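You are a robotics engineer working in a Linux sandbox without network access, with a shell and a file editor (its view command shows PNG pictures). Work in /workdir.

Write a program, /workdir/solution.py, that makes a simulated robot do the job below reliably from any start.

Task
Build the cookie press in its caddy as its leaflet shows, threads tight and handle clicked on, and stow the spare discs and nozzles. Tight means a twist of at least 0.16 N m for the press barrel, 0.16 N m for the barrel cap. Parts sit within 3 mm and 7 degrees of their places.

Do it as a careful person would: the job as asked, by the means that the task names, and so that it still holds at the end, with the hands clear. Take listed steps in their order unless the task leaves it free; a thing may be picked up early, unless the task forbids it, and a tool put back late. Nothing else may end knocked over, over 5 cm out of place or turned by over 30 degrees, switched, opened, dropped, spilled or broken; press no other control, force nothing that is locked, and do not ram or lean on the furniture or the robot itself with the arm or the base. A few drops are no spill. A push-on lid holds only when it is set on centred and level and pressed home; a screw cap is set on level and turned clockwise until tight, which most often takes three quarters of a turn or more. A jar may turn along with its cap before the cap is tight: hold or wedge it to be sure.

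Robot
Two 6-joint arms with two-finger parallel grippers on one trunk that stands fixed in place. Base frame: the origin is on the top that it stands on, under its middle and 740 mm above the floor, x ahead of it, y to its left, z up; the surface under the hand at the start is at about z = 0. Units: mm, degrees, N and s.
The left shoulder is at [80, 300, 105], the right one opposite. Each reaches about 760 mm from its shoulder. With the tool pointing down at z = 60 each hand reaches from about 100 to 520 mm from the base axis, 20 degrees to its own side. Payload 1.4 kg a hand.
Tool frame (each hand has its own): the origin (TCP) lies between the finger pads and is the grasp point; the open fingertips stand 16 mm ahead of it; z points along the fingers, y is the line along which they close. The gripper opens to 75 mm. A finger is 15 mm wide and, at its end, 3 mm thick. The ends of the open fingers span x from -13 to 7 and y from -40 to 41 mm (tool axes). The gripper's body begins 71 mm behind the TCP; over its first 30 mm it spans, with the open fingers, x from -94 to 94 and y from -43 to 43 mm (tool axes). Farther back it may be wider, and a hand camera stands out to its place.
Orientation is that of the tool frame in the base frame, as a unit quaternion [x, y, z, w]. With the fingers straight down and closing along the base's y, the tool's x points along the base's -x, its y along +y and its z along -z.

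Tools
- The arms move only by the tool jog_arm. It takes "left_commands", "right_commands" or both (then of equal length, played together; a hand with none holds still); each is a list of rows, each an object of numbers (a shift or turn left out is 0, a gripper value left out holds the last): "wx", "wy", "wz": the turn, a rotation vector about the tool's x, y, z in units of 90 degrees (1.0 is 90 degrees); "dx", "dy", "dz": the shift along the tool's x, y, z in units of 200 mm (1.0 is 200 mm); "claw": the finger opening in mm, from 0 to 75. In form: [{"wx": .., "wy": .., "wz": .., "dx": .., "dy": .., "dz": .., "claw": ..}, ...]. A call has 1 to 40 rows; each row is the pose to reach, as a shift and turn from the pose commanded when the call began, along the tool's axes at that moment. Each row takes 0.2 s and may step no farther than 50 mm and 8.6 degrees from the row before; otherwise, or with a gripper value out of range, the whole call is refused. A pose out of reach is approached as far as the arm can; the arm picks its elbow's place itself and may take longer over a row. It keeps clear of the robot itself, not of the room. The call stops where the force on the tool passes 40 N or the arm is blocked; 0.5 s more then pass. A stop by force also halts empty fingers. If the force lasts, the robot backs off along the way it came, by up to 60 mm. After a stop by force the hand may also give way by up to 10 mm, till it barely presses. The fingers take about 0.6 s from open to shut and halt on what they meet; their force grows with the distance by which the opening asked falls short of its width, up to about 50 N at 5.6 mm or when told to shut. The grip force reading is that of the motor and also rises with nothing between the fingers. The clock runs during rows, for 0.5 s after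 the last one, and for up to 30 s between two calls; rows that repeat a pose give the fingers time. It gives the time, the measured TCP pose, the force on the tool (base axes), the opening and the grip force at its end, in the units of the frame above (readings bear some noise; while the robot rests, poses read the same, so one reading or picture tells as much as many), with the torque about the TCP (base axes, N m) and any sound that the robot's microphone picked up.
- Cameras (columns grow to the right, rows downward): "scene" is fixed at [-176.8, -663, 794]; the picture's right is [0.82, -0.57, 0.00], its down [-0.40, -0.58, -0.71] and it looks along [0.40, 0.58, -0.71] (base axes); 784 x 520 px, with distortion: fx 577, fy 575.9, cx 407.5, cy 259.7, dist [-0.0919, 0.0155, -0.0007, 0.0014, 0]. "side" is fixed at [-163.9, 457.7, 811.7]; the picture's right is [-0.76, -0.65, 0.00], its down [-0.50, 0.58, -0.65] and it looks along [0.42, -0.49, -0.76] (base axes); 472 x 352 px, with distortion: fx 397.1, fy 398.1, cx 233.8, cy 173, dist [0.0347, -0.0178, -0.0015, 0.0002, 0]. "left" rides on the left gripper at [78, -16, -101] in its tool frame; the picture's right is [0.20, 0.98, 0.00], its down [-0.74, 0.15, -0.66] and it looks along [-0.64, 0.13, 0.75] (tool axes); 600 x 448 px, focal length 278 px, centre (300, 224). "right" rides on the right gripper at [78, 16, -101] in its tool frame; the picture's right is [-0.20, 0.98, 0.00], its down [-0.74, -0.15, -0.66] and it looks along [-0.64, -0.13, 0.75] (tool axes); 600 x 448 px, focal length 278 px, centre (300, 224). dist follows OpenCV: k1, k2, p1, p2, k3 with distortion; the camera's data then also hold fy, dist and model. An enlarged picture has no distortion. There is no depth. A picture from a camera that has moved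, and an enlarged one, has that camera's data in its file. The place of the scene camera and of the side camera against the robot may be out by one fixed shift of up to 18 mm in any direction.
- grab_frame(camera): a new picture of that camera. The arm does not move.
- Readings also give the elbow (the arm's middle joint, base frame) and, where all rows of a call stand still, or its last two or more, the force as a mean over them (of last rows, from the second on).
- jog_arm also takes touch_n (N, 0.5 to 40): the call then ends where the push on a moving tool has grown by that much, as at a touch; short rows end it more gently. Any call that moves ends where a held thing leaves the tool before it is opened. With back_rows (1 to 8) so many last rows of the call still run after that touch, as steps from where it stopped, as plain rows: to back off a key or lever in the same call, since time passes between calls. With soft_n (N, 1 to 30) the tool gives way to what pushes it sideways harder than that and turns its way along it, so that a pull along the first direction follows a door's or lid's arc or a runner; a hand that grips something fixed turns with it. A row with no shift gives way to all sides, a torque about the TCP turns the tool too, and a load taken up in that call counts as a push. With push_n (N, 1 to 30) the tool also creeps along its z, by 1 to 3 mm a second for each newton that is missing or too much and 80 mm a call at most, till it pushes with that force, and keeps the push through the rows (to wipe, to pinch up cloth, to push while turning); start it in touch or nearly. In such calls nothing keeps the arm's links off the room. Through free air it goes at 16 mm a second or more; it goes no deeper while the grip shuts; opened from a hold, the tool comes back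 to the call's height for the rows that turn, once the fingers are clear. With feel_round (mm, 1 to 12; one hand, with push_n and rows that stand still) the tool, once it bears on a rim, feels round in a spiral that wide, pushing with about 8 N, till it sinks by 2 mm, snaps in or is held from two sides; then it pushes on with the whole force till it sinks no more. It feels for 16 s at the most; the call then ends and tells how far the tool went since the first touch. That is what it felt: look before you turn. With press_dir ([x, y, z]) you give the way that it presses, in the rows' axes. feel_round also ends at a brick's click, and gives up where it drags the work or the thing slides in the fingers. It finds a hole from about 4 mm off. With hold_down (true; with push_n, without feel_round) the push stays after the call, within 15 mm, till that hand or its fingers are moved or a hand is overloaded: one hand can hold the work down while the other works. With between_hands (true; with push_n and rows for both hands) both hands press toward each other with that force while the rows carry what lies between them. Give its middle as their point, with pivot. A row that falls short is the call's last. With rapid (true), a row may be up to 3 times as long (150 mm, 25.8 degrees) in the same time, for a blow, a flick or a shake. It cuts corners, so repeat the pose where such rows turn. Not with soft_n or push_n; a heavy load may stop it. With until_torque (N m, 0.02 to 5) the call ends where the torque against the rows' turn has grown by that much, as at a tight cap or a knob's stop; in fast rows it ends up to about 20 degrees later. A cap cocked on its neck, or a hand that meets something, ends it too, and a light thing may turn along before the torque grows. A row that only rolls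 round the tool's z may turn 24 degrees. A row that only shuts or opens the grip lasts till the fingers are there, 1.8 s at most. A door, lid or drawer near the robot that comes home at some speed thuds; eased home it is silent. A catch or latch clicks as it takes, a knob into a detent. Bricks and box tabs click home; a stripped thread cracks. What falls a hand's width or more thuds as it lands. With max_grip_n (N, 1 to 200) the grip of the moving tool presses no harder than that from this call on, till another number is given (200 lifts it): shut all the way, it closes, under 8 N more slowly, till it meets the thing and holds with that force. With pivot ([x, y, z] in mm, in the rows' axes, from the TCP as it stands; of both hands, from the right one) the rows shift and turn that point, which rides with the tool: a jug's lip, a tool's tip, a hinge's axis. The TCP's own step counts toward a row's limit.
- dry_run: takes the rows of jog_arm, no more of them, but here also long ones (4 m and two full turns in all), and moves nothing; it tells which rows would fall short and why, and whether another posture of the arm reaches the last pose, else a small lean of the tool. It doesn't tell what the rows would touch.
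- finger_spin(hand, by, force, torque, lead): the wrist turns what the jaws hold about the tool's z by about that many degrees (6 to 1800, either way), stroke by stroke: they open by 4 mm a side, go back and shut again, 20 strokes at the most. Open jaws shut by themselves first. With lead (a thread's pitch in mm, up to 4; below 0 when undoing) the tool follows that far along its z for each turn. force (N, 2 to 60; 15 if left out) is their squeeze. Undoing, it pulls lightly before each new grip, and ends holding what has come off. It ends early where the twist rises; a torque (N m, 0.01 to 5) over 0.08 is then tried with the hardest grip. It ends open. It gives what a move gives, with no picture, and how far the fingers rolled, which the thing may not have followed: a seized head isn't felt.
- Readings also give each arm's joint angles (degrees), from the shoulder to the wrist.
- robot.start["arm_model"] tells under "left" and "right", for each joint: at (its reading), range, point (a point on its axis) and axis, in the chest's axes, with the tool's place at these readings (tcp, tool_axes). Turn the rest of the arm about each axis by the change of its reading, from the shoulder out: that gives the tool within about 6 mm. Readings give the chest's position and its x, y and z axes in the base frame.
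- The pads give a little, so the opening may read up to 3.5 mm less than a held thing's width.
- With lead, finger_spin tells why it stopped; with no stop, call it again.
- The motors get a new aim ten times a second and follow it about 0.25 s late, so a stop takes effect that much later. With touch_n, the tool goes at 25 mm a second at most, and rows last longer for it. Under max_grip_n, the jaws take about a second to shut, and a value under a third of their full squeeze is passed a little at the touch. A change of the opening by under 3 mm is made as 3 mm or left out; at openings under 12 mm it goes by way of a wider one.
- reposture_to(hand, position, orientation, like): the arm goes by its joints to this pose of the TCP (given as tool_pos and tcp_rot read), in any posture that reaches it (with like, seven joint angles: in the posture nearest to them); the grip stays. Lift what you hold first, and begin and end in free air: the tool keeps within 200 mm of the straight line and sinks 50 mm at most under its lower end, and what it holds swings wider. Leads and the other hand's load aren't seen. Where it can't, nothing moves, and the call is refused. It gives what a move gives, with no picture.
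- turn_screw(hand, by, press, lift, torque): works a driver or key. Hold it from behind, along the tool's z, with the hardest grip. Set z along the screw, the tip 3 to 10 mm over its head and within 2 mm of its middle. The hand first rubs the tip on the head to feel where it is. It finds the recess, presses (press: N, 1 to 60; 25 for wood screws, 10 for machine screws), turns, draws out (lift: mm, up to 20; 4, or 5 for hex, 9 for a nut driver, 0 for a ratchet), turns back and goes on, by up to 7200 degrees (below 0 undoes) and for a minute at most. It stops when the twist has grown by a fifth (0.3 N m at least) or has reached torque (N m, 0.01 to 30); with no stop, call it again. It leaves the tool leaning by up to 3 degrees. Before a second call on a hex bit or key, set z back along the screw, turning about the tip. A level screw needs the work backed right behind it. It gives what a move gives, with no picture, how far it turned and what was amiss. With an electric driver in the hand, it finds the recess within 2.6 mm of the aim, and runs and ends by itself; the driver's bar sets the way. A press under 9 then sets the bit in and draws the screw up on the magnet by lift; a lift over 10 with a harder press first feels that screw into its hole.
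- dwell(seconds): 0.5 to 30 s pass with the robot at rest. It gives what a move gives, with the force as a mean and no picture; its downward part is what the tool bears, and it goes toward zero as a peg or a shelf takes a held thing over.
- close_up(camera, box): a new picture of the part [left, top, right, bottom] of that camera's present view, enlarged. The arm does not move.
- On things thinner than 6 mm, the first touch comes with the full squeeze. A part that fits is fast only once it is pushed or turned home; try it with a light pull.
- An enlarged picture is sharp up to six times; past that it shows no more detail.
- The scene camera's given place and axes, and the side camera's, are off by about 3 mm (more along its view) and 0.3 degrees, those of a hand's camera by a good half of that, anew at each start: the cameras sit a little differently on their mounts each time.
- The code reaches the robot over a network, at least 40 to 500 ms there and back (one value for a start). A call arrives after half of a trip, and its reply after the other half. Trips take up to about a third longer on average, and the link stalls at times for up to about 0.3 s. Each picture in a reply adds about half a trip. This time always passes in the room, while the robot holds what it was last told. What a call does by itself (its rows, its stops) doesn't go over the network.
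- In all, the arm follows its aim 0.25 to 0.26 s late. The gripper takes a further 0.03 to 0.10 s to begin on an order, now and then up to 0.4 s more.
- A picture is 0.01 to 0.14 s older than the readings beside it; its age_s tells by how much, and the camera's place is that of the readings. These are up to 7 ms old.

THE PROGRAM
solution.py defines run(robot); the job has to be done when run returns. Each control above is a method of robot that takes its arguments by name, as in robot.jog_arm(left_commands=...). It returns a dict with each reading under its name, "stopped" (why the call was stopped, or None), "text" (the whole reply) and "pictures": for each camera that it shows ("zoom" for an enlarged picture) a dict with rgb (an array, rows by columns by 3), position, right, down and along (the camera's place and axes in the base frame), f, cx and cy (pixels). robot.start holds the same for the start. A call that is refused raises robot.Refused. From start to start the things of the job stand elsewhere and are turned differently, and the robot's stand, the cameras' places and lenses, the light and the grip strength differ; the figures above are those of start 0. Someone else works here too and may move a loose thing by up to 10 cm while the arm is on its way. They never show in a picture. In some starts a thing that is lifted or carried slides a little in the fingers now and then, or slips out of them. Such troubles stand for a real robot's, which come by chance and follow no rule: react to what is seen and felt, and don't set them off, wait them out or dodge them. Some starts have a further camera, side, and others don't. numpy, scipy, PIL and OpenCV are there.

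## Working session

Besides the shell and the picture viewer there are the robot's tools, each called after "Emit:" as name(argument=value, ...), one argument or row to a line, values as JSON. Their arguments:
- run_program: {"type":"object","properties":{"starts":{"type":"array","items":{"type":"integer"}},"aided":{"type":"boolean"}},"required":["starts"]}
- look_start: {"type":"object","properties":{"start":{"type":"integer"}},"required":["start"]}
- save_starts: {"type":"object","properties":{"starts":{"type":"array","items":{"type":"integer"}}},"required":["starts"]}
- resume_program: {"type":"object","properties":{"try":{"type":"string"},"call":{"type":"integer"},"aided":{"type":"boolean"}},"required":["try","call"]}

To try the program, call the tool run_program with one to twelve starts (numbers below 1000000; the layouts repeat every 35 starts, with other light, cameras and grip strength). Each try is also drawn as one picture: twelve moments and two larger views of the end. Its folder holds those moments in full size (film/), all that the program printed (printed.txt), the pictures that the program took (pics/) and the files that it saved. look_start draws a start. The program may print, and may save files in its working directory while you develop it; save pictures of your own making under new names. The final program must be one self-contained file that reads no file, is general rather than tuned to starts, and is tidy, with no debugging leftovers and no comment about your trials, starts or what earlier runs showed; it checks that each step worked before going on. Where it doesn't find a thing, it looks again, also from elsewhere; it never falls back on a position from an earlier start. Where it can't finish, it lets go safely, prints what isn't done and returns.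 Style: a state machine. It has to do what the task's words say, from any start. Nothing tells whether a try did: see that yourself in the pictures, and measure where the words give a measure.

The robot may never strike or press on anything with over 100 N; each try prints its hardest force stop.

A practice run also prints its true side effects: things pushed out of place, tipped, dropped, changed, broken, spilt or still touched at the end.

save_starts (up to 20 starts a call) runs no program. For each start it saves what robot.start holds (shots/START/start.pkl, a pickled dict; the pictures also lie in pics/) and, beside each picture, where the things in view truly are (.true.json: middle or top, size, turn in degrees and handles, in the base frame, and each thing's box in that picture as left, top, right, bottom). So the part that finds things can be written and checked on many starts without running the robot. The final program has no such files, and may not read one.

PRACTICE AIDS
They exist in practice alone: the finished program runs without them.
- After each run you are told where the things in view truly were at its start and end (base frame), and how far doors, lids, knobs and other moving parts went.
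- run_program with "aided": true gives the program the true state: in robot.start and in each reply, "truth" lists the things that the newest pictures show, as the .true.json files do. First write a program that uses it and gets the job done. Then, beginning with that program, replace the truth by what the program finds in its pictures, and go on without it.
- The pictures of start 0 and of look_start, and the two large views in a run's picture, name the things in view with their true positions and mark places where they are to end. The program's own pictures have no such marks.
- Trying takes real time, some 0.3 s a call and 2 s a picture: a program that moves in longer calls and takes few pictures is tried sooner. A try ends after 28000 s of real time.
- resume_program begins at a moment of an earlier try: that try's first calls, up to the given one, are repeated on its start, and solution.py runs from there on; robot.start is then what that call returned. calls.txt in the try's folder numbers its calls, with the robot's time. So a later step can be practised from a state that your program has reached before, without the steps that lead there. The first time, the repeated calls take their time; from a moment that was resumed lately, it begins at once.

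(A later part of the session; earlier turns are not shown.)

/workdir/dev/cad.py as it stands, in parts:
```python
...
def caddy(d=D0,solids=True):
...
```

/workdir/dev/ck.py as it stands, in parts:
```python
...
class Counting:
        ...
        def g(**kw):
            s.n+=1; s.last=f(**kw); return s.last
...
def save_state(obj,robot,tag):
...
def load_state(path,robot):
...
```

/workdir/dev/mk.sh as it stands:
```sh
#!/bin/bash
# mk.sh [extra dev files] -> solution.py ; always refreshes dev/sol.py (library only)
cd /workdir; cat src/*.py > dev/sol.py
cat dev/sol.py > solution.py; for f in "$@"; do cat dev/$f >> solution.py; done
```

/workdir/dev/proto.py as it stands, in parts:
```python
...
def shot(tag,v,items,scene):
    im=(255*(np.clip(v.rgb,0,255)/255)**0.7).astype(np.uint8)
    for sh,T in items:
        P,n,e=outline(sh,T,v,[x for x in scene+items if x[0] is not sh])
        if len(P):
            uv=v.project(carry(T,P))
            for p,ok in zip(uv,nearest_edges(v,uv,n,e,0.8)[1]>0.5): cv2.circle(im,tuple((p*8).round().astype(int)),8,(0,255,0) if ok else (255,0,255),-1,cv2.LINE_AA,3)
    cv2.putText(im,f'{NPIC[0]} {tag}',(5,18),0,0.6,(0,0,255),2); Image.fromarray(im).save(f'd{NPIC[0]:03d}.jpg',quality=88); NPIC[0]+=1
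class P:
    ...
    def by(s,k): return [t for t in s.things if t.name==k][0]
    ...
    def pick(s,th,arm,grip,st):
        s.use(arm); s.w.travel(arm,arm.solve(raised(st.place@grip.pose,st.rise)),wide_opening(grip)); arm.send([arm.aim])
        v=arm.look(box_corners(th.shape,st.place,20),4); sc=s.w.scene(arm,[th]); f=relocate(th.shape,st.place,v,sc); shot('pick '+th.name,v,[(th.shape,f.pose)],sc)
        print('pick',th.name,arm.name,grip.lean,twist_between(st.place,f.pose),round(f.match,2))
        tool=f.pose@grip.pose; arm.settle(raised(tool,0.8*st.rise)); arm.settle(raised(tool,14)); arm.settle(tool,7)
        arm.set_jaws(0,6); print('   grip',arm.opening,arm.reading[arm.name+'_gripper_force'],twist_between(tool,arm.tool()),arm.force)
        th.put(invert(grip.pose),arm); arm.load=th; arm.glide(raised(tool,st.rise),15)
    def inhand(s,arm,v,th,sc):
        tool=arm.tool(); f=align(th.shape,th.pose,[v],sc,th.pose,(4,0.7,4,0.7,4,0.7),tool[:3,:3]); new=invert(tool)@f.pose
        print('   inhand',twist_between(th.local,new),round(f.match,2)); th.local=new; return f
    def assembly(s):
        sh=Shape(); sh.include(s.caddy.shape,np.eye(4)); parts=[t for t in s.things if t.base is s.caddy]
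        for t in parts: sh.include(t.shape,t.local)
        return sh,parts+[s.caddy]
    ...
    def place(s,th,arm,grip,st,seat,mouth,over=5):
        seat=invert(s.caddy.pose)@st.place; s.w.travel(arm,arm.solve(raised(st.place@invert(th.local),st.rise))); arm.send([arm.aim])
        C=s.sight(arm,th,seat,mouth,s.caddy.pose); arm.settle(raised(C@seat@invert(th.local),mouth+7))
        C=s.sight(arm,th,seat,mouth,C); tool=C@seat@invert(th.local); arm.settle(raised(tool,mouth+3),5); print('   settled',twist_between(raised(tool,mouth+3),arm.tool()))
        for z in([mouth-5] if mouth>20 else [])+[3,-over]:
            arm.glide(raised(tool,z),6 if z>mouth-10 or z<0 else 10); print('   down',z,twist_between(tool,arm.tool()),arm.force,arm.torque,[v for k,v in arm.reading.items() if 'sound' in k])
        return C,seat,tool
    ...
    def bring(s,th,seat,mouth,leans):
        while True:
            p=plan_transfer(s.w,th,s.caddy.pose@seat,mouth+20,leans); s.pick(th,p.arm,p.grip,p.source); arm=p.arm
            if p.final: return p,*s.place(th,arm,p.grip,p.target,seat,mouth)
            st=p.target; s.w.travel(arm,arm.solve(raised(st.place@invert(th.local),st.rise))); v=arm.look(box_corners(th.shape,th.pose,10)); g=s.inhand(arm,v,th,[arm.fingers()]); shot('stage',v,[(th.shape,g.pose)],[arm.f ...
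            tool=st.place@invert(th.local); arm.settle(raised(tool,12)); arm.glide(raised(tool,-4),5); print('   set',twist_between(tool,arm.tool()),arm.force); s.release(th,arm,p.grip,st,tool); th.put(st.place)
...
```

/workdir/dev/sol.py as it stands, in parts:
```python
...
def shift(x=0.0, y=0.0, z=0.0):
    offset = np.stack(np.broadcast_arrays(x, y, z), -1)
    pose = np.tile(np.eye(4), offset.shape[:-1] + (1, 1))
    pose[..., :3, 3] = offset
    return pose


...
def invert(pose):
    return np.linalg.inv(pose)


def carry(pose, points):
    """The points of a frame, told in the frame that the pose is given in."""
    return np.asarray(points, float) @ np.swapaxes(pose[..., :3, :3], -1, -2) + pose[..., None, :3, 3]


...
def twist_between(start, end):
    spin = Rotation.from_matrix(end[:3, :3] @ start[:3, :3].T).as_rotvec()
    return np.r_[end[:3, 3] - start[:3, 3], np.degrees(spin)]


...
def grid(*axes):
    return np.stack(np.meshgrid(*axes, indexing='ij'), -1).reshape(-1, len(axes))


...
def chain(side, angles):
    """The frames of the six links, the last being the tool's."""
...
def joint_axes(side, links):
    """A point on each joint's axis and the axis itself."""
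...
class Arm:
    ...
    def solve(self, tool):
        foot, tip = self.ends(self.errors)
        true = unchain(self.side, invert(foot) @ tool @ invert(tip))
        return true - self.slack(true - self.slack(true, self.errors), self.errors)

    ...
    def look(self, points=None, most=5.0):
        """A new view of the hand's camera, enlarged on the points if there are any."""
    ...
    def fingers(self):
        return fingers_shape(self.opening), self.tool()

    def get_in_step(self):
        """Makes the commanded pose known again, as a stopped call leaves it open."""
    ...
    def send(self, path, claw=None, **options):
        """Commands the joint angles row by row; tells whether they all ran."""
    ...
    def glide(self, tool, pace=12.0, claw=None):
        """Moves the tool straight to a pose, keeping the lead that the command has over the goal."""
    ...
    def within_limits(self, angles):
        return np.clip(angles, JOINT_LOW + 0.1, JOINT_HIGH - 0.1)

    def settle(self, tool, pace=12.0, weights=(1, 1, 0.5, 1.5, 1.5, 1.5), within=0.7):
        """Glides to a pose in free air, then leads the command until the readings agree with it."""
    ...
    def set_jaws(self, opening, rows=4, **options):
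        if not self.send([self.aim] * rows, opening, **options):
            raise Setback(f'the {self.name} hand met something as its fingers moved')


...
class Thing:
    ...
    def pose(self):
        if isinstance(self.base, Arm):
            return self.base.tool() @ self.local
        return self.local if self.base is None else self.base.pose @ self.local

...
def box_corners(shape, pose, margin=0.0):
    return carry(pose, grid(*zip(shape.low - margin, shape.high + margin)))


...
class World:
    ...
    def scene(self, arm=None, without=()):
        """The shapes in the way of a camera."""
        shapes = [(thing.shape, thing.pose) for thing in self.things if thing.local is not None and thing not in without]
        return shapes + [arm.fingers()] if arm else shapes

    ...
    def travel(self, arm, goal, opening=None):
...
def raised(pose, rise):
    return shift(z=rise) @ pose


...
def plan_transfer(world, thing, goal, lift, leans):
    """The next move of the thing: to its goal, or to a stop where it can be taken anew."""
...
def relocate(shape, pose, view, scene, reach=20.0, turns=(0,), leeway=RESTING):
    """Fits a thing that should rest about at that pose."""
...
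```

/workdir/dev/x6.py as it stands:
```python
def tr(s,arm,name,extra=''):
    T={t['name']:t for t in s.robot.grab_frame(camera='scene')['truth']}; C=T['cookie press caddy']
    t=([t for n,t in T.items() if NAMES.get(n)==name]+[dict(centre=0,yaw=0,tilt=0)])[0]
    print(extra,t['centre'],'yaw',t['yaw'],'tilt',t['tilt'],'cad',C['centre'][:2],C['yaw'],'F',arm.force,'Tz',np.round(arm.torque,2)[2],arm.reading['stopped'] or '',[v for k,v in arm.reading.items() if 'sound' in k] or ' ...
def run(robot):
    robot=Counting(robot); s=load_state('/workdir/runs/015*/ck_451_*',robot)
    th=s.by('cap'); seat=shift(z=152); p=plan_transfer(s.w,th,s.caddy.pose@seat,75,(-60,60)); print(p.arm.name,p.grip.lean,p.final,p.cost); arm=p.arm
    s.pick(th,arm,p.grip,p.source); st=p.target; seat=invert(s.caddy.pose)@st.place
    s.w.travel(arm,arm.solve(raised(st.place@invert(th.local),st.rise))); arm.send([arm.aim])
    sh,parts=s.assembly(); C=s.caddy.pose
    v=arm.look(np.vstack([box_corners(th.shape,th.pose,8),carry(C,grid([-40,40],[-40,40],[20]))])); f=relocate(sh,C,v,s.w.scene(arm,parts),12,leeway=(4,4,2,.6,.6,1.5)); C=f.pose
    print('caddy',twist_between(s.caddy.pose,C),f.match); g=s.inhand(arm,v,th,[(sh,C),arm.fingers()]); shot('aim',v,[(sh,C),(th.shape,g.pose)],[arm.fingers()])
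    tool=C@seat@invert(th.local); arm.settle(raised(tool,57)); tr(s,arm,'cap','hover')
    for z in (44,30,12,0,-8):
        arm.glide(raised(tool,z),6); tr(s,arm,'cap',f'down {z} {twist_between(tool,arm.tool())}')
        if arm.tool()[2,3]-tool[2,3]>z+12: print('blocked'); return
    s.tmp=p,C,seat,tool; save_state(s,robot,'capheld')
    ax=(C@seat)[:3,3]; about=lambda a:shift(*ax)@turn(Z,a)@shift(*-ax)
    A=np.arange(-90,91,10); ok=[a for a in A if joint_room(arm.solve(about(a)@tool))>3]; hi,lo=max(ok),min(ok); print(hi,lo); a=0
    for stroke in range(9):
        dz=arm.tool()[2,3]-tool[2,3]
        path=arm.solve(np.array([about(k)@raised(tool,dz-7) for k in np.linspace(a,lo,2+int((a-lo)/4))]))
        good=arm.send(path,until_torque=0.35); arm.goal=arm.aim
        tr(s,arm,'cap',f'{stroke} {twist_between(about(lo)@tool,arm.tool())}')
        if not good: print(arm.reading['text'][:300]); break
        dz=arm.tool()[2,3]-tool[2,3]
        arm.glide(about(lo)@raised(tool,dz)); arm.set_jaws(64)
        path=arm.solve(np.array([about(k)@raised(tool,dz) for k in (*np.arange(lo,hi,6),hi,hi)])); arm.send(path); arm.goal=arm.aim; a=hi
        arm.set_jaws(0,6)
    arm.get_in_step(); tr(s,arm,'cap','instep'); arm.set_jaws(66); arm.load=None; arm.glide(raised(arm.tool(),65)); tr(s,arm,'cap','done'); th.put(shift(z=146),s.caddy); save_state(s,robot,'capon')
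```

View /workdir/dev/m.png

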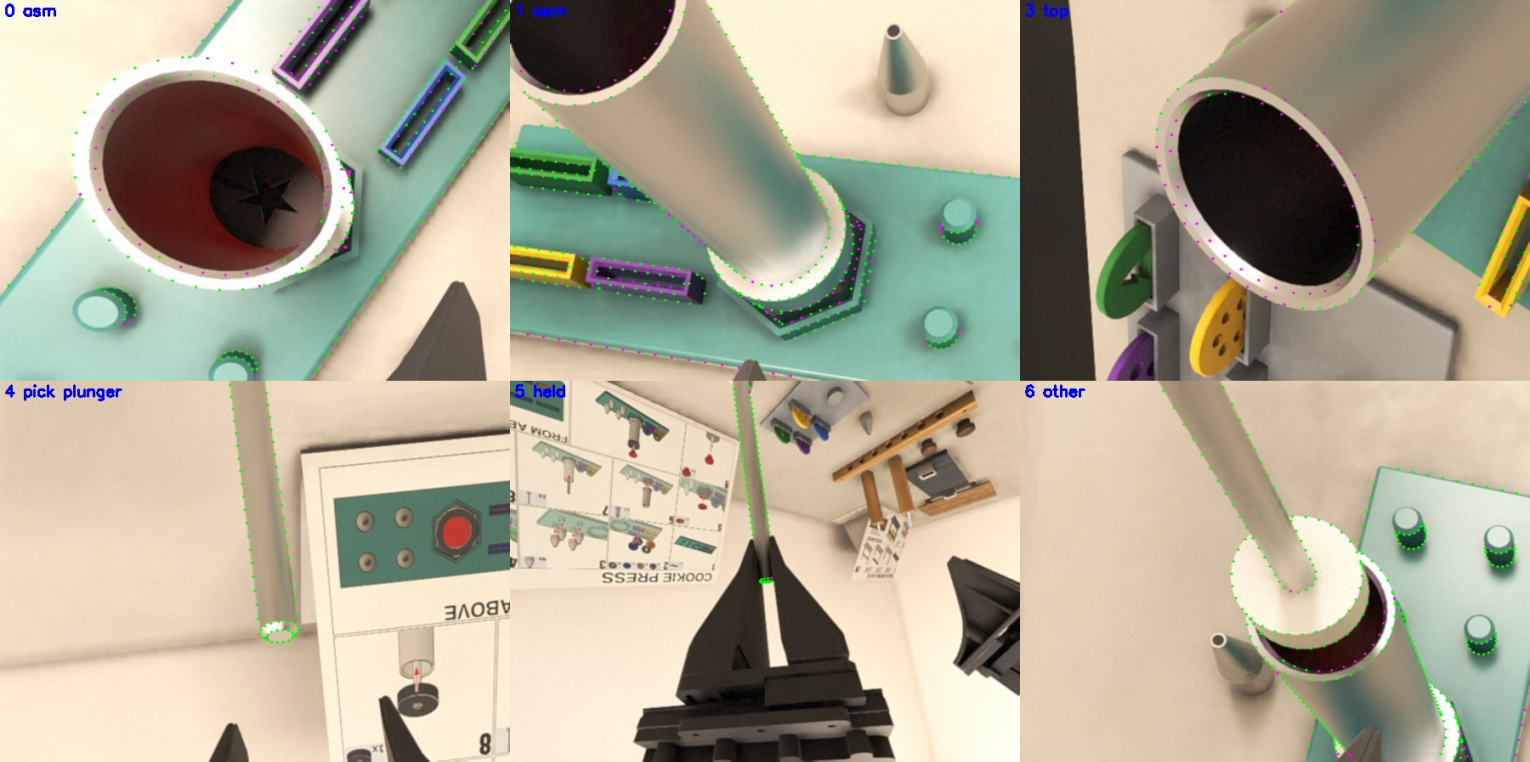

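Emit:
resume_program(
  try="015_start4",
  call=451,
  aided=true,
)

```text
start 4: the program ran to its end; ended at 688 s after 67 calls; force stops 0; side effects: none; picture: runs/016_start4/film.png
truly, at the start (base frame, mm): cookie press caddy middle [294.0, 6.0, 14.0], turned -87.0 degrees; six-sided foot ring middle [140.0, 41.0, 14.0], turned -119.0 degrees; red pattern disc middle [350.0, 259.0, 18.0], turned -90.0 degrees; green pattern disc middle [445.0, 227.0, 26.0], turned -90.0 degrees; blue pattern disc middle [399.0, 287.0, 26.0], turned -90.0 degrees; yellow pattern disc middle [400.0, 227.0, 26.0], turned -90.0 degrees; purple pattern disc middle [444.0, 287.0, 26.0], turned -90.0 degrees; plunger middle [412.0, -255.0, 80.0], turned 55.0 degrees; icing nozzle middle [200.0, 396.0, 20.0], turned -176.0 degrees; icing nozzle middle [346.0, 360.0, 20.0], turned -57.0 degrees; icing nozzle middle [401.0, 116.0, 20.0], turned -39.0 degrees; icing nozzle middle [380.0, -35.0, 20.0], turned -82.0 degrees; press barrel middle [446.0, -160.0, 25.0], turned 179.0 degrees; barrel cap middle [173.0, -106.0, 9.0], turned 86.0 degrees; plunger handle middle [172.0, -227.0, 14.0], turned -172.0 degrees; disc drainer middle [395.0, 259.0, 10.0], turned -90.0 degrees
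truly, at the end (base frame, mm): cookie press caddy middle [296.0, 10.0, 14.0], turned -100.0 degrees; six-sided foot ring middle [297.0, 10.0, 28.0], turned 139.0 degrees; green pattern disc middle [445.0, 227.0, 26.0], turned -90.0 degrees; blue pattern disc middle [399.0, 287.0, 26.0], turned -90.0 degrees; yellow pattern disc middle [400.0, 227.0, 26.0], turned -90.0 degrees; purple pattern disc middle [444.0, 287.0, 26.0], turned -90.0 degrees; plunger middle [297.0, 10.0, 123.0], turned 94.0 degrees; icing nozzle middle [200.0, 396.0, 20.0], turned -176.0 degrees; icing nozzle middle [346.0, 360.0, 20.0], turned -57.0 degrees; icing nozzle middle [401.0, 116.0, 20.0], turned -39.0 degrees; icing nozzle middle [380.0, -35.0, 20.0], turned -82.0 degrees; press barrel middle [297.0, 10.0, 95.0], turned -87.0 degrees; barrel cap middle [297.0, 10.0, 155.0], turned 79.0 degrees; plunger handle middle [172.0, -227.0, 14.0], turned -172.0 degrees; disc drainer middle [395.0, 259.0, 10.0], turned -90.0 degrees; cookie press leaflet middle [619.0, -20.0, 133.0], turned -90.0 degrees
right 30 True 27.441569278582023
pick cap right 30 [-6.1 -0.6 -0.1  0.  -0.2  0.3] 0.8
   grip 51.8 57.0 [-0.2 -0.5 -1.2 -0.1  0.2 -0. ] [ 0.1 -0.7 -0.1]
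caddy [-0.6 -0.2  1.7 -0.1  0.2 -0.2] 0.7539212044564302
   inhand [-1.3 -0.3 -1.2 -0.1 -0.1  0. ] 0.79
hover [296.0, 9.0, 219.0] yaw 78.0 tilt 0 cad [297.0, 10.0] -100.0 F [-0.7 -1.  -0.2] Tz -0.01  
down 44 [-0.1  0.1 44.4 -0.2  0.1 -0.3] [297.0, 9.0, 206.0] yaw 78.0 tilt 0 cad [297.0, 10.0] -100.0 F [-0.2 -0.7 -0.1] Tz 0.01  
down 30 [ 0.4 -0.2 31.  -0.1  0.1 -0.3] [297.0, 9.0, 193.0] yaw 78.0 tilt 0 cad [297.0, 10.0] -100.0 F [2.7 4.4 3. ] Tz -0.03  
down 12 [-0.1  0.6 13.1 -0.2  0.1 -0.2] [297.0, 10.0, 175.0] yaw 78.0 tilt 0 cad [297.0, 10.0] -100.0 F [0.9 1.5 1.5] Tz -0.01  
down 0 [-0.2  0.3  0.7 -0.2  0.2 -0.2] [296.0, 10.0, 163.0] yaw 78.0 tilt 0 cad [297.0, 10.0] -100.0 F [0.7 1.5 0.3] Tz 0.04  
down -8 [-0.3  0.6 -1.3  0.2 -0.1 -0.1] [297.0, 10.0, 161.0] yaw 78.0 tilt 0 cad [297.0, 10.0] -100.0 F [0.2 0.4 5.6] Tz 0.01  
CHECKPOINT capheld call 481
90 -50
0 [-1.2 -0.8 -1.7  0.4 -0.4  0.8] [296.0, 9.0, 161.0] yaw 29.0 tilt 1 cad [297.0, 10.0] -100.0 F [-0.9 -1.5  1.3] Tz 0.06  
1 [-0.5 -1.8 -2.4  0.3 -0.1  0.5] [297.0, 9.0, 160.0] yaw -110.0 tilt 1 cad [297.0, 10.0] -100.0 F [1.1 3.6 3.9] Tz -0.01  
2 [-0.6 -1.4 -3.5  0.5 -0.2  0.5] [297.0, 9.0, 158.0] yaw 110.0 tilt 1 cad [297.0, 10.0] -100.0 F [1.2 1.6 4. ] Tz 0.07  
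3 [-1.9 -0.3 -4.2  0.4 -0.3  0.6] [297.0, 9.0, 157.0] yaw -29.0 tilt 0 cad [297.0, 10.0] -100.0 F [-1.8 -5.5  0.2] Tz 0.09  
4 [-1.3 -0.8 -5.2  0.6 -0.4  0.6] [297.0, 9.0, 156.0] yaw -168.0 tilt 0 cad [297.0, 10.0] -100.0 F [-0.7 -1.4  1.5] Tz 0.07  
5 [-2.4 -1.8 -5.9 -0.4 -0.2 26.9] [296.0, 11.0, 155.0] yaw 79.0 tilt 0 cad [296.0, 10.0] -100.0 F [0.5 0.4 1.6] Tz 0.03 stopped in row 33 (right hand): the torque grew by the amount asked; the commanded pose is now the measured one 
time_s: 683.5
left_tool_pos: [253.2, 299.9, 322.8]
left_tcp_rot: [-0.002, 0.924, -0.001, 0.382]
left_ft_force: [-1.5, 0.3, -0.6]
left_torque: [0.02, -0.01, -0.02]
left_opening: 74.5
left_gripper_force: 0.0
left_joint angles: [0.0, -29.8, 0.0, 84.7, 80.2, 90.0, 0.2]
left_elbow: [-51.0, 299.9, 334.0]

instep [296.0, 11.0, 155.0] yaw 79.0 tilt 0 cad [296.0, 10.0] -100.0 F [ 0.1 -0.5  0.8] Tz 0.0  
done [297.0, 10.0, 155.0] yaw 79.0 tilt 0 cad [296.0, 10.0] -100.0 F [-1.1 -4.4 -2.9] Tz 0.0  
CHECKPOINT capon call 518
```

```bash
cd /workdir/dev
python - <<'EOF'
s=open('x6.py').read()
s=s[:s.index('def run')]+'''def run(robot):
    robot=Counting(robot); s=load_state('/workdir/runs/016*/ck_518_*',robot)
    th=s.by('handle'); seat=shift(z=187); p=plan_transfer(s.w,th,s.caddy.pose@seat,45,(-60,60)); print(p.arm.name,p.grip.lean,p.final,p.cost); arm=p.arm
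    s.pick(th,arm,p.grip,p.source); st=p.target; seat=invert(s.caddy.pose)@st.place
    s.w.travel(arm,arm.solve(raised(st.place@invert(th.local),st.rise))); arm.send([arm.aim])
    sh,parts=s.assembly(); C=s.caddy.pose
    v=arm.look(np.vstack([box_corners(th.shape,th.pose,8),carry(C,grid([-40,40],[-40,40],[120]))])); f=relocate(sh,C,v,s.w.scene(arm,parts),12,leeway=(4,4,2,.6,.6,1.5)); C=f.pose
    print('caddy',twist_between(s.caddy.pose,C),f.match); g=s.inhand(arm,v,th,[(sh,C),arm.fingers()]); shot('aim',v,[(sh,C),(th.shape,g.pose)],[arm.fingers()])
    tool=C@seat@invert(th.local); arm.settle(raised(tool,22)); tr(s,arm,'handle','hover')
    s.tmp=p,C,seat,tool; save_state(s,robot,'handlehover')
    for z in (14,8,2,-4,-10,-16,-22,-28,-34):
        arm.glide(raised(tool,z),6); tr(s,arm,'handle',f'down {z} {twist_between(tool,arm.tool())}')
        if any('sound' in k for k in arm.reading): print(arm.reading['text'][-300:]); break
    z=arm.tool()[2,3]-tool[2,3]
    for k in (0,6,12):
        arm.glide(raised(tool,z+k),6); tr(s,arm,'handle',f'up {k} {twist_between(tool,arm.tool())}')
    tr(s,arm,'plunger')
    arm.glide(raised(tool,z),6); arm.set_jaws(50); arm.load=None; arm.glide(raised(arm.tool(),45)); tr(s,arm,'handle','done')
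    v=arm.look(); shot('end',v,[],[])
'''
open('x7.py','w').write(s)
EOF
./mk.sh ck.py proto.py x7.py
```

```text
(no output)
```

Emit:
resume_program(
  try="016_start4",
  call=518,
  aided=true,
)

```text
start 4: the program ran to its end; ended at 741 s after 53 calls; force stops 0; side effects: none; picture: runs/017_start4/film.png
truly, at the start (base frame, mm): cookie press caddy middle [294.0, 6.0, 14.0], turned -87.0 degrees; six-sided foot ring middle [140.0, 41.0, 14.0], turned -119.0 degrees; red pattern disc middle [350.0, 259.0, 18.0], turned -90.0 degrees; green pattern disc middle [445.0, 227.0, 26.0], turned -90.0 degrees; blue pattern disc middle [399.0, 287.0, 26.0], turned -90.0 degrees; yellow pattern disc middle [400.0, 227.0, 26.0], turned -90.0 degrees; purple pattern disc middle [444.0, 287.0, 26.0], turned -90.0 degrees; plunger middle [412.0, -255.0, 80.0], turned 55.0 degrees; icing nozzle middle [200.0, 396.0, 20.0], turned -176.0 degrees; icing nozzle middle [346.0, 360.0, 20.0], turned -57.0 degrees; icing nozzle middle [401.0, 116.0, 20.0], turned -39.0 degrees; icing nozzle middle [380.0, -35.0, 20.0], turned -82.0 degrees; press barrel middle [446.0, -160.0, 25.0], turned 179.0 degrees; barrel cap middle [173.0, -106.0, 9.0], turned 86.0 degrees; plunger handle middle [172.0, -227.0, 14.0], turned -172.0 degrees; disc drainer middle [395.0, 259.0, 10.0], turned -90.0 degrees
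truly, at the end (base frame, mm): cookie press caddy middle [297.0, 10.0, 14.0], turned -100.0 degrees; six-sided foot ring middle [297.0, 10.0, 28.0], turned 140.0 degrees; green pattern disc middle [445.0, 227.0, 26.0], turned -90.0 degrees; blue pattern disc middle [399.0, 287.0, 26.0], turned -90.0 degrees; yellow pattern disc middle [400.0, 227.0, 26.0], turned -90.0 degrees; purple pattern disc middle [444.0, 287.0, 26.0], turned -90.0 degrees; plunger middle [297.0, 11.0, 123.0], turned 94.0 degrees; icing nozzle middle [200.0, 396.0, 20.0], turned -176.0 degrees; icing nozzle middle [346.0, 360.0, 20.0], turned -57.0 degrees; icing nozzle middle [401.0, 116.0, 20.0], turned -39.0 degrees; icing nozzle middle [380.0, -35.0, 20.0], turned -82.0 degrees; press barrel middle [297.0, 10.0, 95.0], turned -86.0 degrees; barrel cap middle [297.0, 10.0, 155.0], turned 79.0 degrees; plunger handle middle [297.0, 11.0, 206.0], turned 149.0 degrees; disc drainer middle [395.0, 259.0, 10.0], turned -90.0 degrees; cookie press leaflet middle [619.0, -20.0, 133.0], turned -90.0 degrees
right -45 True 56.87850600085145
pick handle right -45 [-11.1   0.2  -0.3   0.1  -0.1   5.6] 0.6
   grip 33.9 57.0 [-0.1  0.5  4.1  0.6  1.1 -0.2] [ 1.6 -0.2  8.2]
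caddy [-1.7  2.   0.7  0.2  0.6  0.2] 0.5156919621446385
   inhand [-5.3 -0.4  2.  -0.3 -4.3 -0.3] 0.54
hover [298.0, 11.0, 224.0] yaw 149.0 tilt 4 cad [297.0, 10.0] -100.0 F [ 0.4  0.3 -0.5] Tz 0.0  
CHECKPOINT handlehover call 541
down 14 [ 0.5 -0.2 15.3  0.2 -0.1  0. ] [299.0, 11.0, 217.0] yaw 149.0 tilt 4 cad [297.0, 10.0] -100.0 F [0.8 0.3 0.1] Tz -0.03  
down 8 [ 0.  -0.2 11.1  0.4 -0.2  0. ] [299.0, 11.0, 213.0] yaw 149.0 tilt 4 cad [297.0, 10.0] -100.0 F [0.8 0.7 1.1] Tz 0.01  
down 2 [ 0.4 -0.3  8.1  1.1  0.1  0.1] [298.0, 12.0, 210.0] yaw 149.0 tilt 5 cad [297.0, 10.0] -100.0 F [3.  0.9 0.3] Tz 0.02  
down -4 [-0.5  0.4  4.5  1.5 -0.1  0.2] [298.0, 12.0, 207.0] yaw 149.0 tilt 5 cad [297.0, 10.0] -100.0 F [-0.2  0.4  2.7] Tz 0.01  
down -10 [-0.4  1.6  4.   2.6 -0.4  0.4] [299.0, 13.0, 207.0] yaw 149.0 tilt 6 cad [297.0, 10.0] -100.0 F [1.1 0.2 3.8] Tz -0.01  
down -16 [-0.8  2.6  3.9  4.1 -0.3  0.6] [298.0, 15.0, 208.0] yaw 150.0 tilt 7 cad [297.0, 10.0] -100.0 F [ 1.9 -0.1  4.6] Tz 0.01  
down -22 [-0.8  4.1  3.3  5.  -0.4  0.8] [298.0, 16.0, 208.0] yaw 150.0 tilt 8 cad [297.0, 10.0] -100.0 F [ 1.7 -1.7  5.7] Tz 0.0  
down -28 [-2.7  4.5  2.7  6.  -0.6  1. ] [297.0, 17.0, 208.0] yaw 150.0 tilt 8 cad [297.0, 10.0] -100.0 F [ 0.2 -1.7  5.7] Tz 0.08  
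down -34 [-2.4  5.6  2.5  7.  -0.7  1.1] [297.0, 18.0, 208.0] yaw 150.0 tilt 8 cad [297.0, 10.0] -100.0 F [ 1.3 -1.6  9.3] Tz 0.0  
up 0 [-1.3 -1.   7.   1.2 -0.   0. ] [298.0, 10.0, 210.0] yaw 149.0 tilt 2 cad [297.0, 10.0] -100.0 F [-1.2 -1.  -1.6] Tz 0.0  
up 6 [-1.1 -1.  12.8  0.9 -0.3 -0.1] [298.0, 10.0, 215.0] yaw 149.0 tilt 2 cad [297.0, 10.0] -100.0 F [-2.2 -0.8 -2.2] Tz 0.0  
up 12 [-0.9 -0.7 19.2  0.9 -0.3 -0.1] [298.0, 10.0, 221.0] yaw 149.0 tilt 2 cad [297.0, 10.0] -100.0 F [-1.2  0.1 -1. ] Tz 0.04  
 [297.0, 11.0, 123.0] yaw 94.0 tilt 0 cad [297.0, 10.0] -100.0 F [-1.2  0.1 -1. ] Tz 0.04  
done [297.0, 11.0, 206.0] yaw 149.0 tilt 0 cad [297.0, 10.0] -100.0 F [-0.8  0.3 -0.3] Tz 0.02
```

```bash
cd /workdir/dev; python - <<'EOF'
s=open('x6.py').read()
s=s[:s.index('def run')]+'''def jt(arm,w):
    links=chain(arm.side,arm.angles); P,A=joint_axes(arm.side,links)
    return (A*(np.cross((links[5][:3,3]-P)/1000,w[:3])+w[3:])).sum(1)
def run(robot):
    robot=Counting(robot); s=load_state('/workdir/runs/016*/ck_518_*',robot)
    th=s.by('handle'); seat=shift(z=192.5)
    p,C,seat,tool=s.bring(th,seat,12,(0,50)); arm=p.arm; print(arm.angles)
    s.tmp=p,C,seat,tool; save_state(s,robot,'handleon')
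    K=np.radians([80,80,80,40,10,10]); base=arm.solve(raised(tool,-1))
    np.set_printoptions(precision=2)
    for F in (4,8,12,16,20,24,28,32):
        aim=arm.within_limits(base+jt(arm,np.r_[0,0,-F,0,0,0])/K); ok=arm.send([aim]*4)
        print(F,'lag',arm.aim-arm.angles,'tau',jt(arm,-np.r_[arm.force,arm.torque]))
        tr(s,arm,'handle',f'   {twist_between(tool,arm.tool())}')
        if any('sound' in k for k in arm.reading) or not ok: print(arm.reading['text'][-300:]); break
    arm.get_in_step(); z=arm.tool()[2,3]-tool[2,3]
    for k in (0,10):
        arm.glide(raised(tool,z+k),6); tr(s,arm,'handle',f'up {k} {twist_between(tool,arm.tool())}')
    tr(s,arm,'plunger')
    arm.glide(raised(tool,z),6); arm.set_jaws(50); arm.load=None; arm.glide(raised(arm.tool(),45)); tr(s,arm,'handle','done')
'''
open('x7.py','w').write(s)
EOF
./mk.sh ck.py proto.py x7.py
```

```text
(no output)
```

Emit:
resume_program(
  try="016_start4",
  call=518,
  aided=true,
)

```text
start 4: the program ran to its end; ended at 767 s after 69 calls; force stops 0; side effects: none; picture: runs/018_start4/film.png
truly, at the start (base frame, mm): cookie press caddy middle [294.0, 6.0, 14.0], turned -87.0 degrees; six-sided foot ring middle [140.0, 41.0, 14.0], turned -119.0 degrees; red pattern disc middle [350.0, 259.0, 18.0], turned -90.0 degrees; green pattern disc middle [445.0, 227.0, 26.0], turned -90.0 degrees; blue pattern disc middle [399.0, 287.0, 26.0], turned -90.0 degrees; yellow pattern disc middle [400.0, 227.0, 26.0], turned -90.0 degrees; purple pattern disc middle [444.0, 287.0, 26.0], turned -90.0 degrees; plunger middle [412.0, -255.0, 80.0], turned 55.0 degrees; icing nozzle middle [200.0, 396.0, 20.0], turned -176.0 degrees; icing nozzle middle [346.0, 360.0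, 20.0], turned -57.0 degrees; icing nozzle middle [401.0, 116.0, 20.0], turned -39.0 degrees; icing nozzle middle [380.0, -35.0, 20.0], turned -82.0 degrees; press barrel middle [446.0, -160.0, 25.0], turned 179.0 degrees; barrel cap middle [173.0, -106.0, 9.0], turned 86.0 degrees; plunger handle middle [172.0, -227.0, 14.0], turned -172.0 degrees; disc drainer middle [395.0, 259.0, 10.0], turned -90.0 degrees
truly, at the end (base frame, mm): cookie press caddy middle [297.0, 10.0, 14.0], turned -100.0 degrees; six-sided foot ring middle [296.0, 10.0, 28.0], turned 140.0 degrees; green pattern disc middle [445.0, 227.0, 26.0], turned -90.0 degrees; blue pattern disc middle [399.0, 287.0, 26.0], turned -90.0 degrees; yellow pattern disc middle [400.0, 227.0, 26.0], turned -90.0 degrees; purple pattern disc middle [444.0, 287.0, 26.0], turned -90.0 degrees; plunger middle [296.0, 9.0, 123.0], turned 95.0 degrees; icing nozzle middle [200.0, 396.0, 20.0], turned -176.0 degrees; icing nozzle middle [346.0, 360.0, 20.0], turned -57.0 degrees; icing nozzle middle [401.0, 116.0, 20.0], turned -39.0 degrees; icing nozzle middle [380.0, -35.0, 20.0], turned -82.0 degrees; press barrel middle [296.0, 10.0, 95.0], turned -86.0 degrees; barrel cap middle [296.0, 10.0, 155.0], turned 79.0 degrees; plunger handle middle [296.0, 9.0, 205.0], turned -123.0 degrees; disc drainer middle [395.0, 259.0, 10.0], turned -90.0 degrees; cookie press leaflet middle [619.0, -20.0, 133.0], turned -90.0 degrees
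1 -0.1 -0.   0. ]
   down 3 [-0.6  1.1  2.6 -0.   0.   0.1] [2.1 2.8 1.1] [0.  0.1 0. ] []
   down -5 [-0.5  1.3 -1.1  0.6 -0.4  0. ] [0.6 0.2 1.4] [-0.  -0.   0.1] []
[53.1 10.8 72.2 65.7 89.3  0.8]
CHECKPOINT handleon call 561
4 lag [ 0.08  0.94  0.71  1.1  -0.16 -0.01] tau [-0.01  0.84  0.3  -0.24 -0.01 -0.03]
   [ 2.23  1.   -2.21  0.09 -0.3  -0.17] [297.0, 12.0, 206.0] yaw -123.0 tilt 1 cad [297.0, 10.0] -100.0 F [-1.15 -1.33  1.61] Tz -0.04  
8 lag [-0.1   2.18  1.1   2.19 -0.18 -0.03] tau [ 0.21  2.92  2.44  0.58 -0.11  0.02]
   [ 1.87  2.27 -3.19  0.27 -0.49 -0.01] [298.0, 13.0, 206.0] yaw -123.0 tilt 1 cad [297.0, 10.0] -100.0 F [ 0.21 -0.51  7.75] Tz -0.02  
12 lag [-0.16  2.88  2.48  2.4  -0.34 -0.1 ] tau [-0.02  4.11  3.05  0.4   0.01 -0.02]
   [ 2.38  2.77 -3.55  0.01 -0.46 -0.1 ] [299.0, 13.0, 206.0] yaw -123.0 tilt 1 cad [297.0, 10.0] -100.0 F [-1.22 -1.46 10.54] Tz -0.02  
16 lag [-0.03  4.12  2.87  3.45 -0.12  0.02] tau [-0.11  5.59  4.3   0.75  0.01  0.01]
   [ 3.08  3.14 -4.6   0.27 -0.48 -0.02] [299.0, 14.0, 206.0] yaw -123.0 tilt 1 cad [297.0, 10.0] -100.0 F [-1.45 -1.49 14.24] Tz 0.0  
20 lag [-0.08  5.07  3.77  3.77 -0.25  0.06] tau [-0.03  7.    5.12  0.6  -0.01 -0.04]
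   [ 2.99  2.42 -6.02 -0.17 -0.42 -0.01] [299.0, 13.0, 205.0] yaw -123.0 tilt 1 cad [297.0, 10.0] -100.0 F [-2.31 -2.75 17.78] Tz -0.05  
24 lag [-0.04  5.91  4.47  4.34 -0.12  0.07] tau [-0.12  7.76  5.8   0.81  0.04  0.01]
   [ 3.12  2.88 -8.39 -0.31 -0.12  0.02] [300.0, 13.0, 205.0] yaw -123.0 tilt 1 cad [297.0, 10.0] -100.0 F [-2.26 -2.54 19.79] Tz 0.01  
28 lag [-0.21  6.75  4.86  4.95 -0.17  0.07] tau [-0.05  8.77  6.57  0.89 -0.02  0.01]
   [  2.49   3.1  -12.62  -0.87   0.13   0.14] [300.0, 13.0, 205.0] yaw -123.0 tilt 1 cad [297.0, 10.0] -100.0 F [-2.33 -2.82 22.54] Tz -0.02  
32 lag [-0.16  7.63  5.92  5.23 -0.13  0.11] tau [-0.14 10.22  7.56  0.93  0.06 -0.04]
   [  2.89   3.39 -13.01  -0.92   0.23   0.15] [300.0, 14.0, 205.0] yaw -123.0 tilt 1 cad [297.0, 10.0] -100.0 F [-3.05 -3.36 26.26] Tz -0.03  
up 0 [ 3.06  2.87 -2.62  0.31 -0.83 -0.07] [299.0, 13.0, 205.0] yaw -123.0 tilt 1 cad [297.0, 10.0] -100.0 F [-0.7 -0.6 -1. ] Tz 0.0  
up 10 [ 2.85  1.57  6.87  0.29 -0.72 -0.16] [298.0, 12.0, 214.0] yaw -123.0 tilt 1 cad [297.0, 10.0] -100.0 F [-0.4 -0.4 -2.1] Tz -0.03  
 [297.0, 11.0, 133.0] yaw 95.0 tilt 1 cad [297.0, 10.0] -100.0 F [-0.4 -0.4 -2.1] Tz -0.03  
done [296.0, 9.0, 205.0] yaw -123.0 tilt 0 cad [297.0, 10.0] -100.0 F [-0.3 -1.5 -1.3] Tz -0.04
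```

```bash
cd /workdir/dev; python - <<'EOF'
s=open('x7.py').read()
a=s.index("    robot=Counting"); b=s.index("    K=np.rad")
s=s[:a]+"    robot=Counting(robot); s=load_state('/workdir/runs/018*/ck_561_*',robot); p,C,seat,tool=s.tmp; arm=p.arm; known=set(robot.start); print(robot.start['text'][-200:])\n"+s[b:]
s=s.replace('[80,80,80,40,10,10]','[80,80,80,10,10,10]').replace("(4,8,12,16,20,24,28,32)","(0,3,6,9,12,15,18,21,24,28)")
s=s.replace("""        print(F,'lag',arm.aim-arm.angles,'tau',jt(arm,-np.r_[arm.force,arm.torque]))
""","""        print(F,arm.torque,{k:arm.reading[k] for k in set(arm.reading)-known},repr(arm.reading['text'][-60:]))
""")
open('x7.py','w').write(s)
EOF
./mk.sh ck.py proto.py x7.py
```

```text
(no output)
```

Emit:
resume_program(
  try="018_start4",
  call=561,
  aided=true,
)

```text
start 4: the program ran to its end; ended at 770 s after 30 calls; force stops 0; side effects: none; picture: runs/019_start4/film.png
truly, at the start (base frame, mm): cookie press caddy middle [294.0, 6.0, 14.0], turned -87.0 degrees; six-sided foot ring middle [140.0, 41.0, 14.0], turned -119.0 degrees; red pattern disc middle [350.0, 259.0, 18.0], turned -90.0 degrees; green pattern disc middle [445.0, 227.0, 26.0], turned -90.0 degrees; blue pattern disc middle [399.0, 287.0, 26.0], turned -90.0 degrees; yellow pattern disc middle [400.0, 227.0, 26.0], turned -90.0 degrees; purple pattern disc middle [444.0, 287.0, 26.0], turned -90.0 degrees; plunger middle [412.0, -255.0, 80.0], turned 55.0 degrees; icing nozzle middle [200.0, 396.0, 20.0], turned -176.0 degrees; icing nozzle middle [346.0, 360.0, 20.0], turned -57.0 degrees; icing nozzle middle [401.0, 116.0, 20.0], turned -39.0 degrees; icing nozzle middle [380.0, -35.0, 20.0], turned -82.0 degrees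; press barrel middle [446.0, -160.0, 25.0], turned 179.0 degrees; barrel cap middle [173.0, -106.0, 9.0], turned 86.0 degrees; plunger handle middle [172.0, -227.0, 14.0], turned -172.0 degrees; disc drainer middle [395.0, 259.0, 10.0], turned -90.0 degrees
truly, at the end (base frame, mm): cookie press caddy middle [297.0, 10.0, 14.0], turned -100.0 degrees; six-sided foot ring middle [296.0, 10.0, 28.0], turned 139.0 degrees; green pattern disc middle [445.0, 227.0, 26.0], turned -90.0 degrees; blue pattern disc middle [399.0, 287.0, 26.0], turned -90.0 degrees; yellow pattern disc middle [400.0, 227.0, 26.0], turned -90.0 degrees; purple pattern disc middle [444.0, 287.0, 26.0], turned -90.0 degrees; plunger middle [296.0, 9.0, 123.0], turned 94.0 degrees; icing nozzle middle [200.0, 396.0, 20.0], turned -176.0 degrees; icing nozzle middle [346.0, 360.0, 20.0], turned -57.0 degrees; icing nozzle middle [401.0, 116.0, 20.0], turned -39.0 degrees; icing nozzle middle [380.0, -35.0, 20.0], turned -82.0 degrees; press barrel middle [296.0, 10.0, 95.0], turned -87.0 degrees; barrel cap middle [296.0, 10.0, 155.0], turned 79.0 degrees; plunger handle middle [296.0, 9.0, 205.0], turned -123.0 degrees; disc drainer middle [395.0, 259.0, 10.0], turned -90.0 degrees; cookie press leaflet middle [619.0, -20.0, 133.0], turned -90.0 degrees
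 [0.0, 1.0, 0.0], [-0.0001, 0.0, 1.0]]'
   [ 0.14  0.1  -1.86 -0.26 -0.23  0.01] [297.0, 10.0, 206.0] yaw -123.0 tilt 1 cad [297.0, 10.0] -100.0 F [ 0.   -0.14  8.01] Tz -0.02  
12 [ 0.02 -0.06 -0.01] {'left_mean force': [-0.29, -0.1, -0.14], 'right_mean force': [0.29, 1.3, 12.38]} ': [[1.0, 0.0, 0.0001], [0.0, 1.0, 0.0], [-0.0001, 0.0, 1.0]]'
   [ 0.24 -0.41 -2.61 -0.47 -0.05 -0.05] [297.0, 10.0, 205.0] yaw -123.0 tilt 1 cad [297.0, 10.0] -100.0 F [ 0.29  1.3  12.38] Tz -0.01  
15 [ 0.05 -0.02  0.02] {'left_mean force': [-0.1, -0.08, -0.09], 'right_mean force': [-0.76, -0.28, 13.38]} ': [[1.0, 0.0, 0.0001], [0.0, 1.0, 0.0], [-0.0001, 0.0, 1.0]]'
   [-0.26 -1.62 -3.64 -0.72  0.23 -0.09] [296.0, 10.0, 205.0] yaw -123.0 tilt 1 cad [297.0, 10.0] -100.0 F [-0.76 -0.28 13.38] Tz 0.02  
18 [ 0.18 -0.21 -0.01] {'heard': 'snap', 'left_mean force': [0.1, -0.34, 0.22], 'right_mean force': [0.03, -0.16, 14.39]} ', 0.0001], [0.0, 1.0, 0.0], [-0.0001, 0.0, 1.0]]\nheard: snap'
   [-0.43 -0.85 -4.76 -0.74  0.19  0.06] [297.0, 10.0, 204.0] yaw -123.0 tilt 1 cad [297.0, 10.0] -100.0 F [ 0.03 -0.16 14.39] Tz -0.01  
21 [ 0.11 -0.1  -0.01] {'left_mean force': [0.21, -0.36, 0.07], 'right_mean force': [-0.43, -0.56, 17.05]} ': [[1.0, 0.0, 0.0002], [0.0, 1.0, 0.0], [-0.0002, 0.0, 1.0]]'
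   [-0.31 -0.25 -5.32 -0.97  0.35  0.11] [298.0, 11.0, 204.0] yaw -123.0 tilt 1 cad [297.0, 10.0] -100.0 F [-0.43 -0.56 17.05] Tz -0.01  
24 [ 0.15 -0.11  0.01] {'left_mean force': [0.24, 0.05, -0.03], 'right_mean force': [-0.87, -1.06, 19.23]} ': [[1.0, 0.0, 0.0002], [0.0, 1.0, 0.0], [-0.0002, 0.0, 1.0]]'
   [-0.57 -1.02 -9.01 -1.55  0.72  0.14] [297.0, 11.0, 204.0] yaw -123.0 tilt 1 cad [297.0, 10.0] -100.0 F [-0.87 -1.06 19.23] Tz 0.01  
28 [ 0.15 -0.14 -0.03] {'left_mean force': [0.08, -0.03, 0.16], 'right_mean force': [-0.02, 0.61, 23.71]} ': [[1.0, 0.0, 0.0002], [0.0, 1.0, 0.0], [-0.0002, 0.0, 1.0]]'
   [ -0.34  -0.96 -12.15  -1.85   1.09   0.1 ] [297.0, 10.0, 204.0] yaw -123.0 tilt 1 cad [297.0, 10.0] -100.0 F [-0.02  0.61 23.71] Tz -0.03  
up 0 [ 2.31  0.71 -1.14  0.12 -0.68 -0.07] [298.0, 10.0, 205.0] yaw -123.0 tilt 0 cad [297.0, 10.0] -100.0 F [0.2 0.9 1.5] Tz 0.0  
up 10 [ 1.74  0.58  7.22  0.06 -0.56 -0.11] [297.0, 10.0, 213.0] yaw -123.0 tilt 0 cad [297.0, 10.0] -100.0 F [-0.5 -1.  -2. ] Tz 0.0  
 [297.0, 10.0, 131.0] yaw 94.0 tilt 0 cad [297.0, 10.0] -100.0 F [-0.5 -1.  -2. ] Tz 0.0  
done [296.0, 9.0, 205.0] yaw -123.0 tilt 0 cad [297.0, 10.0] -100.0 F [-1.4 -1.5 -1.5] Tz 0.02
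```

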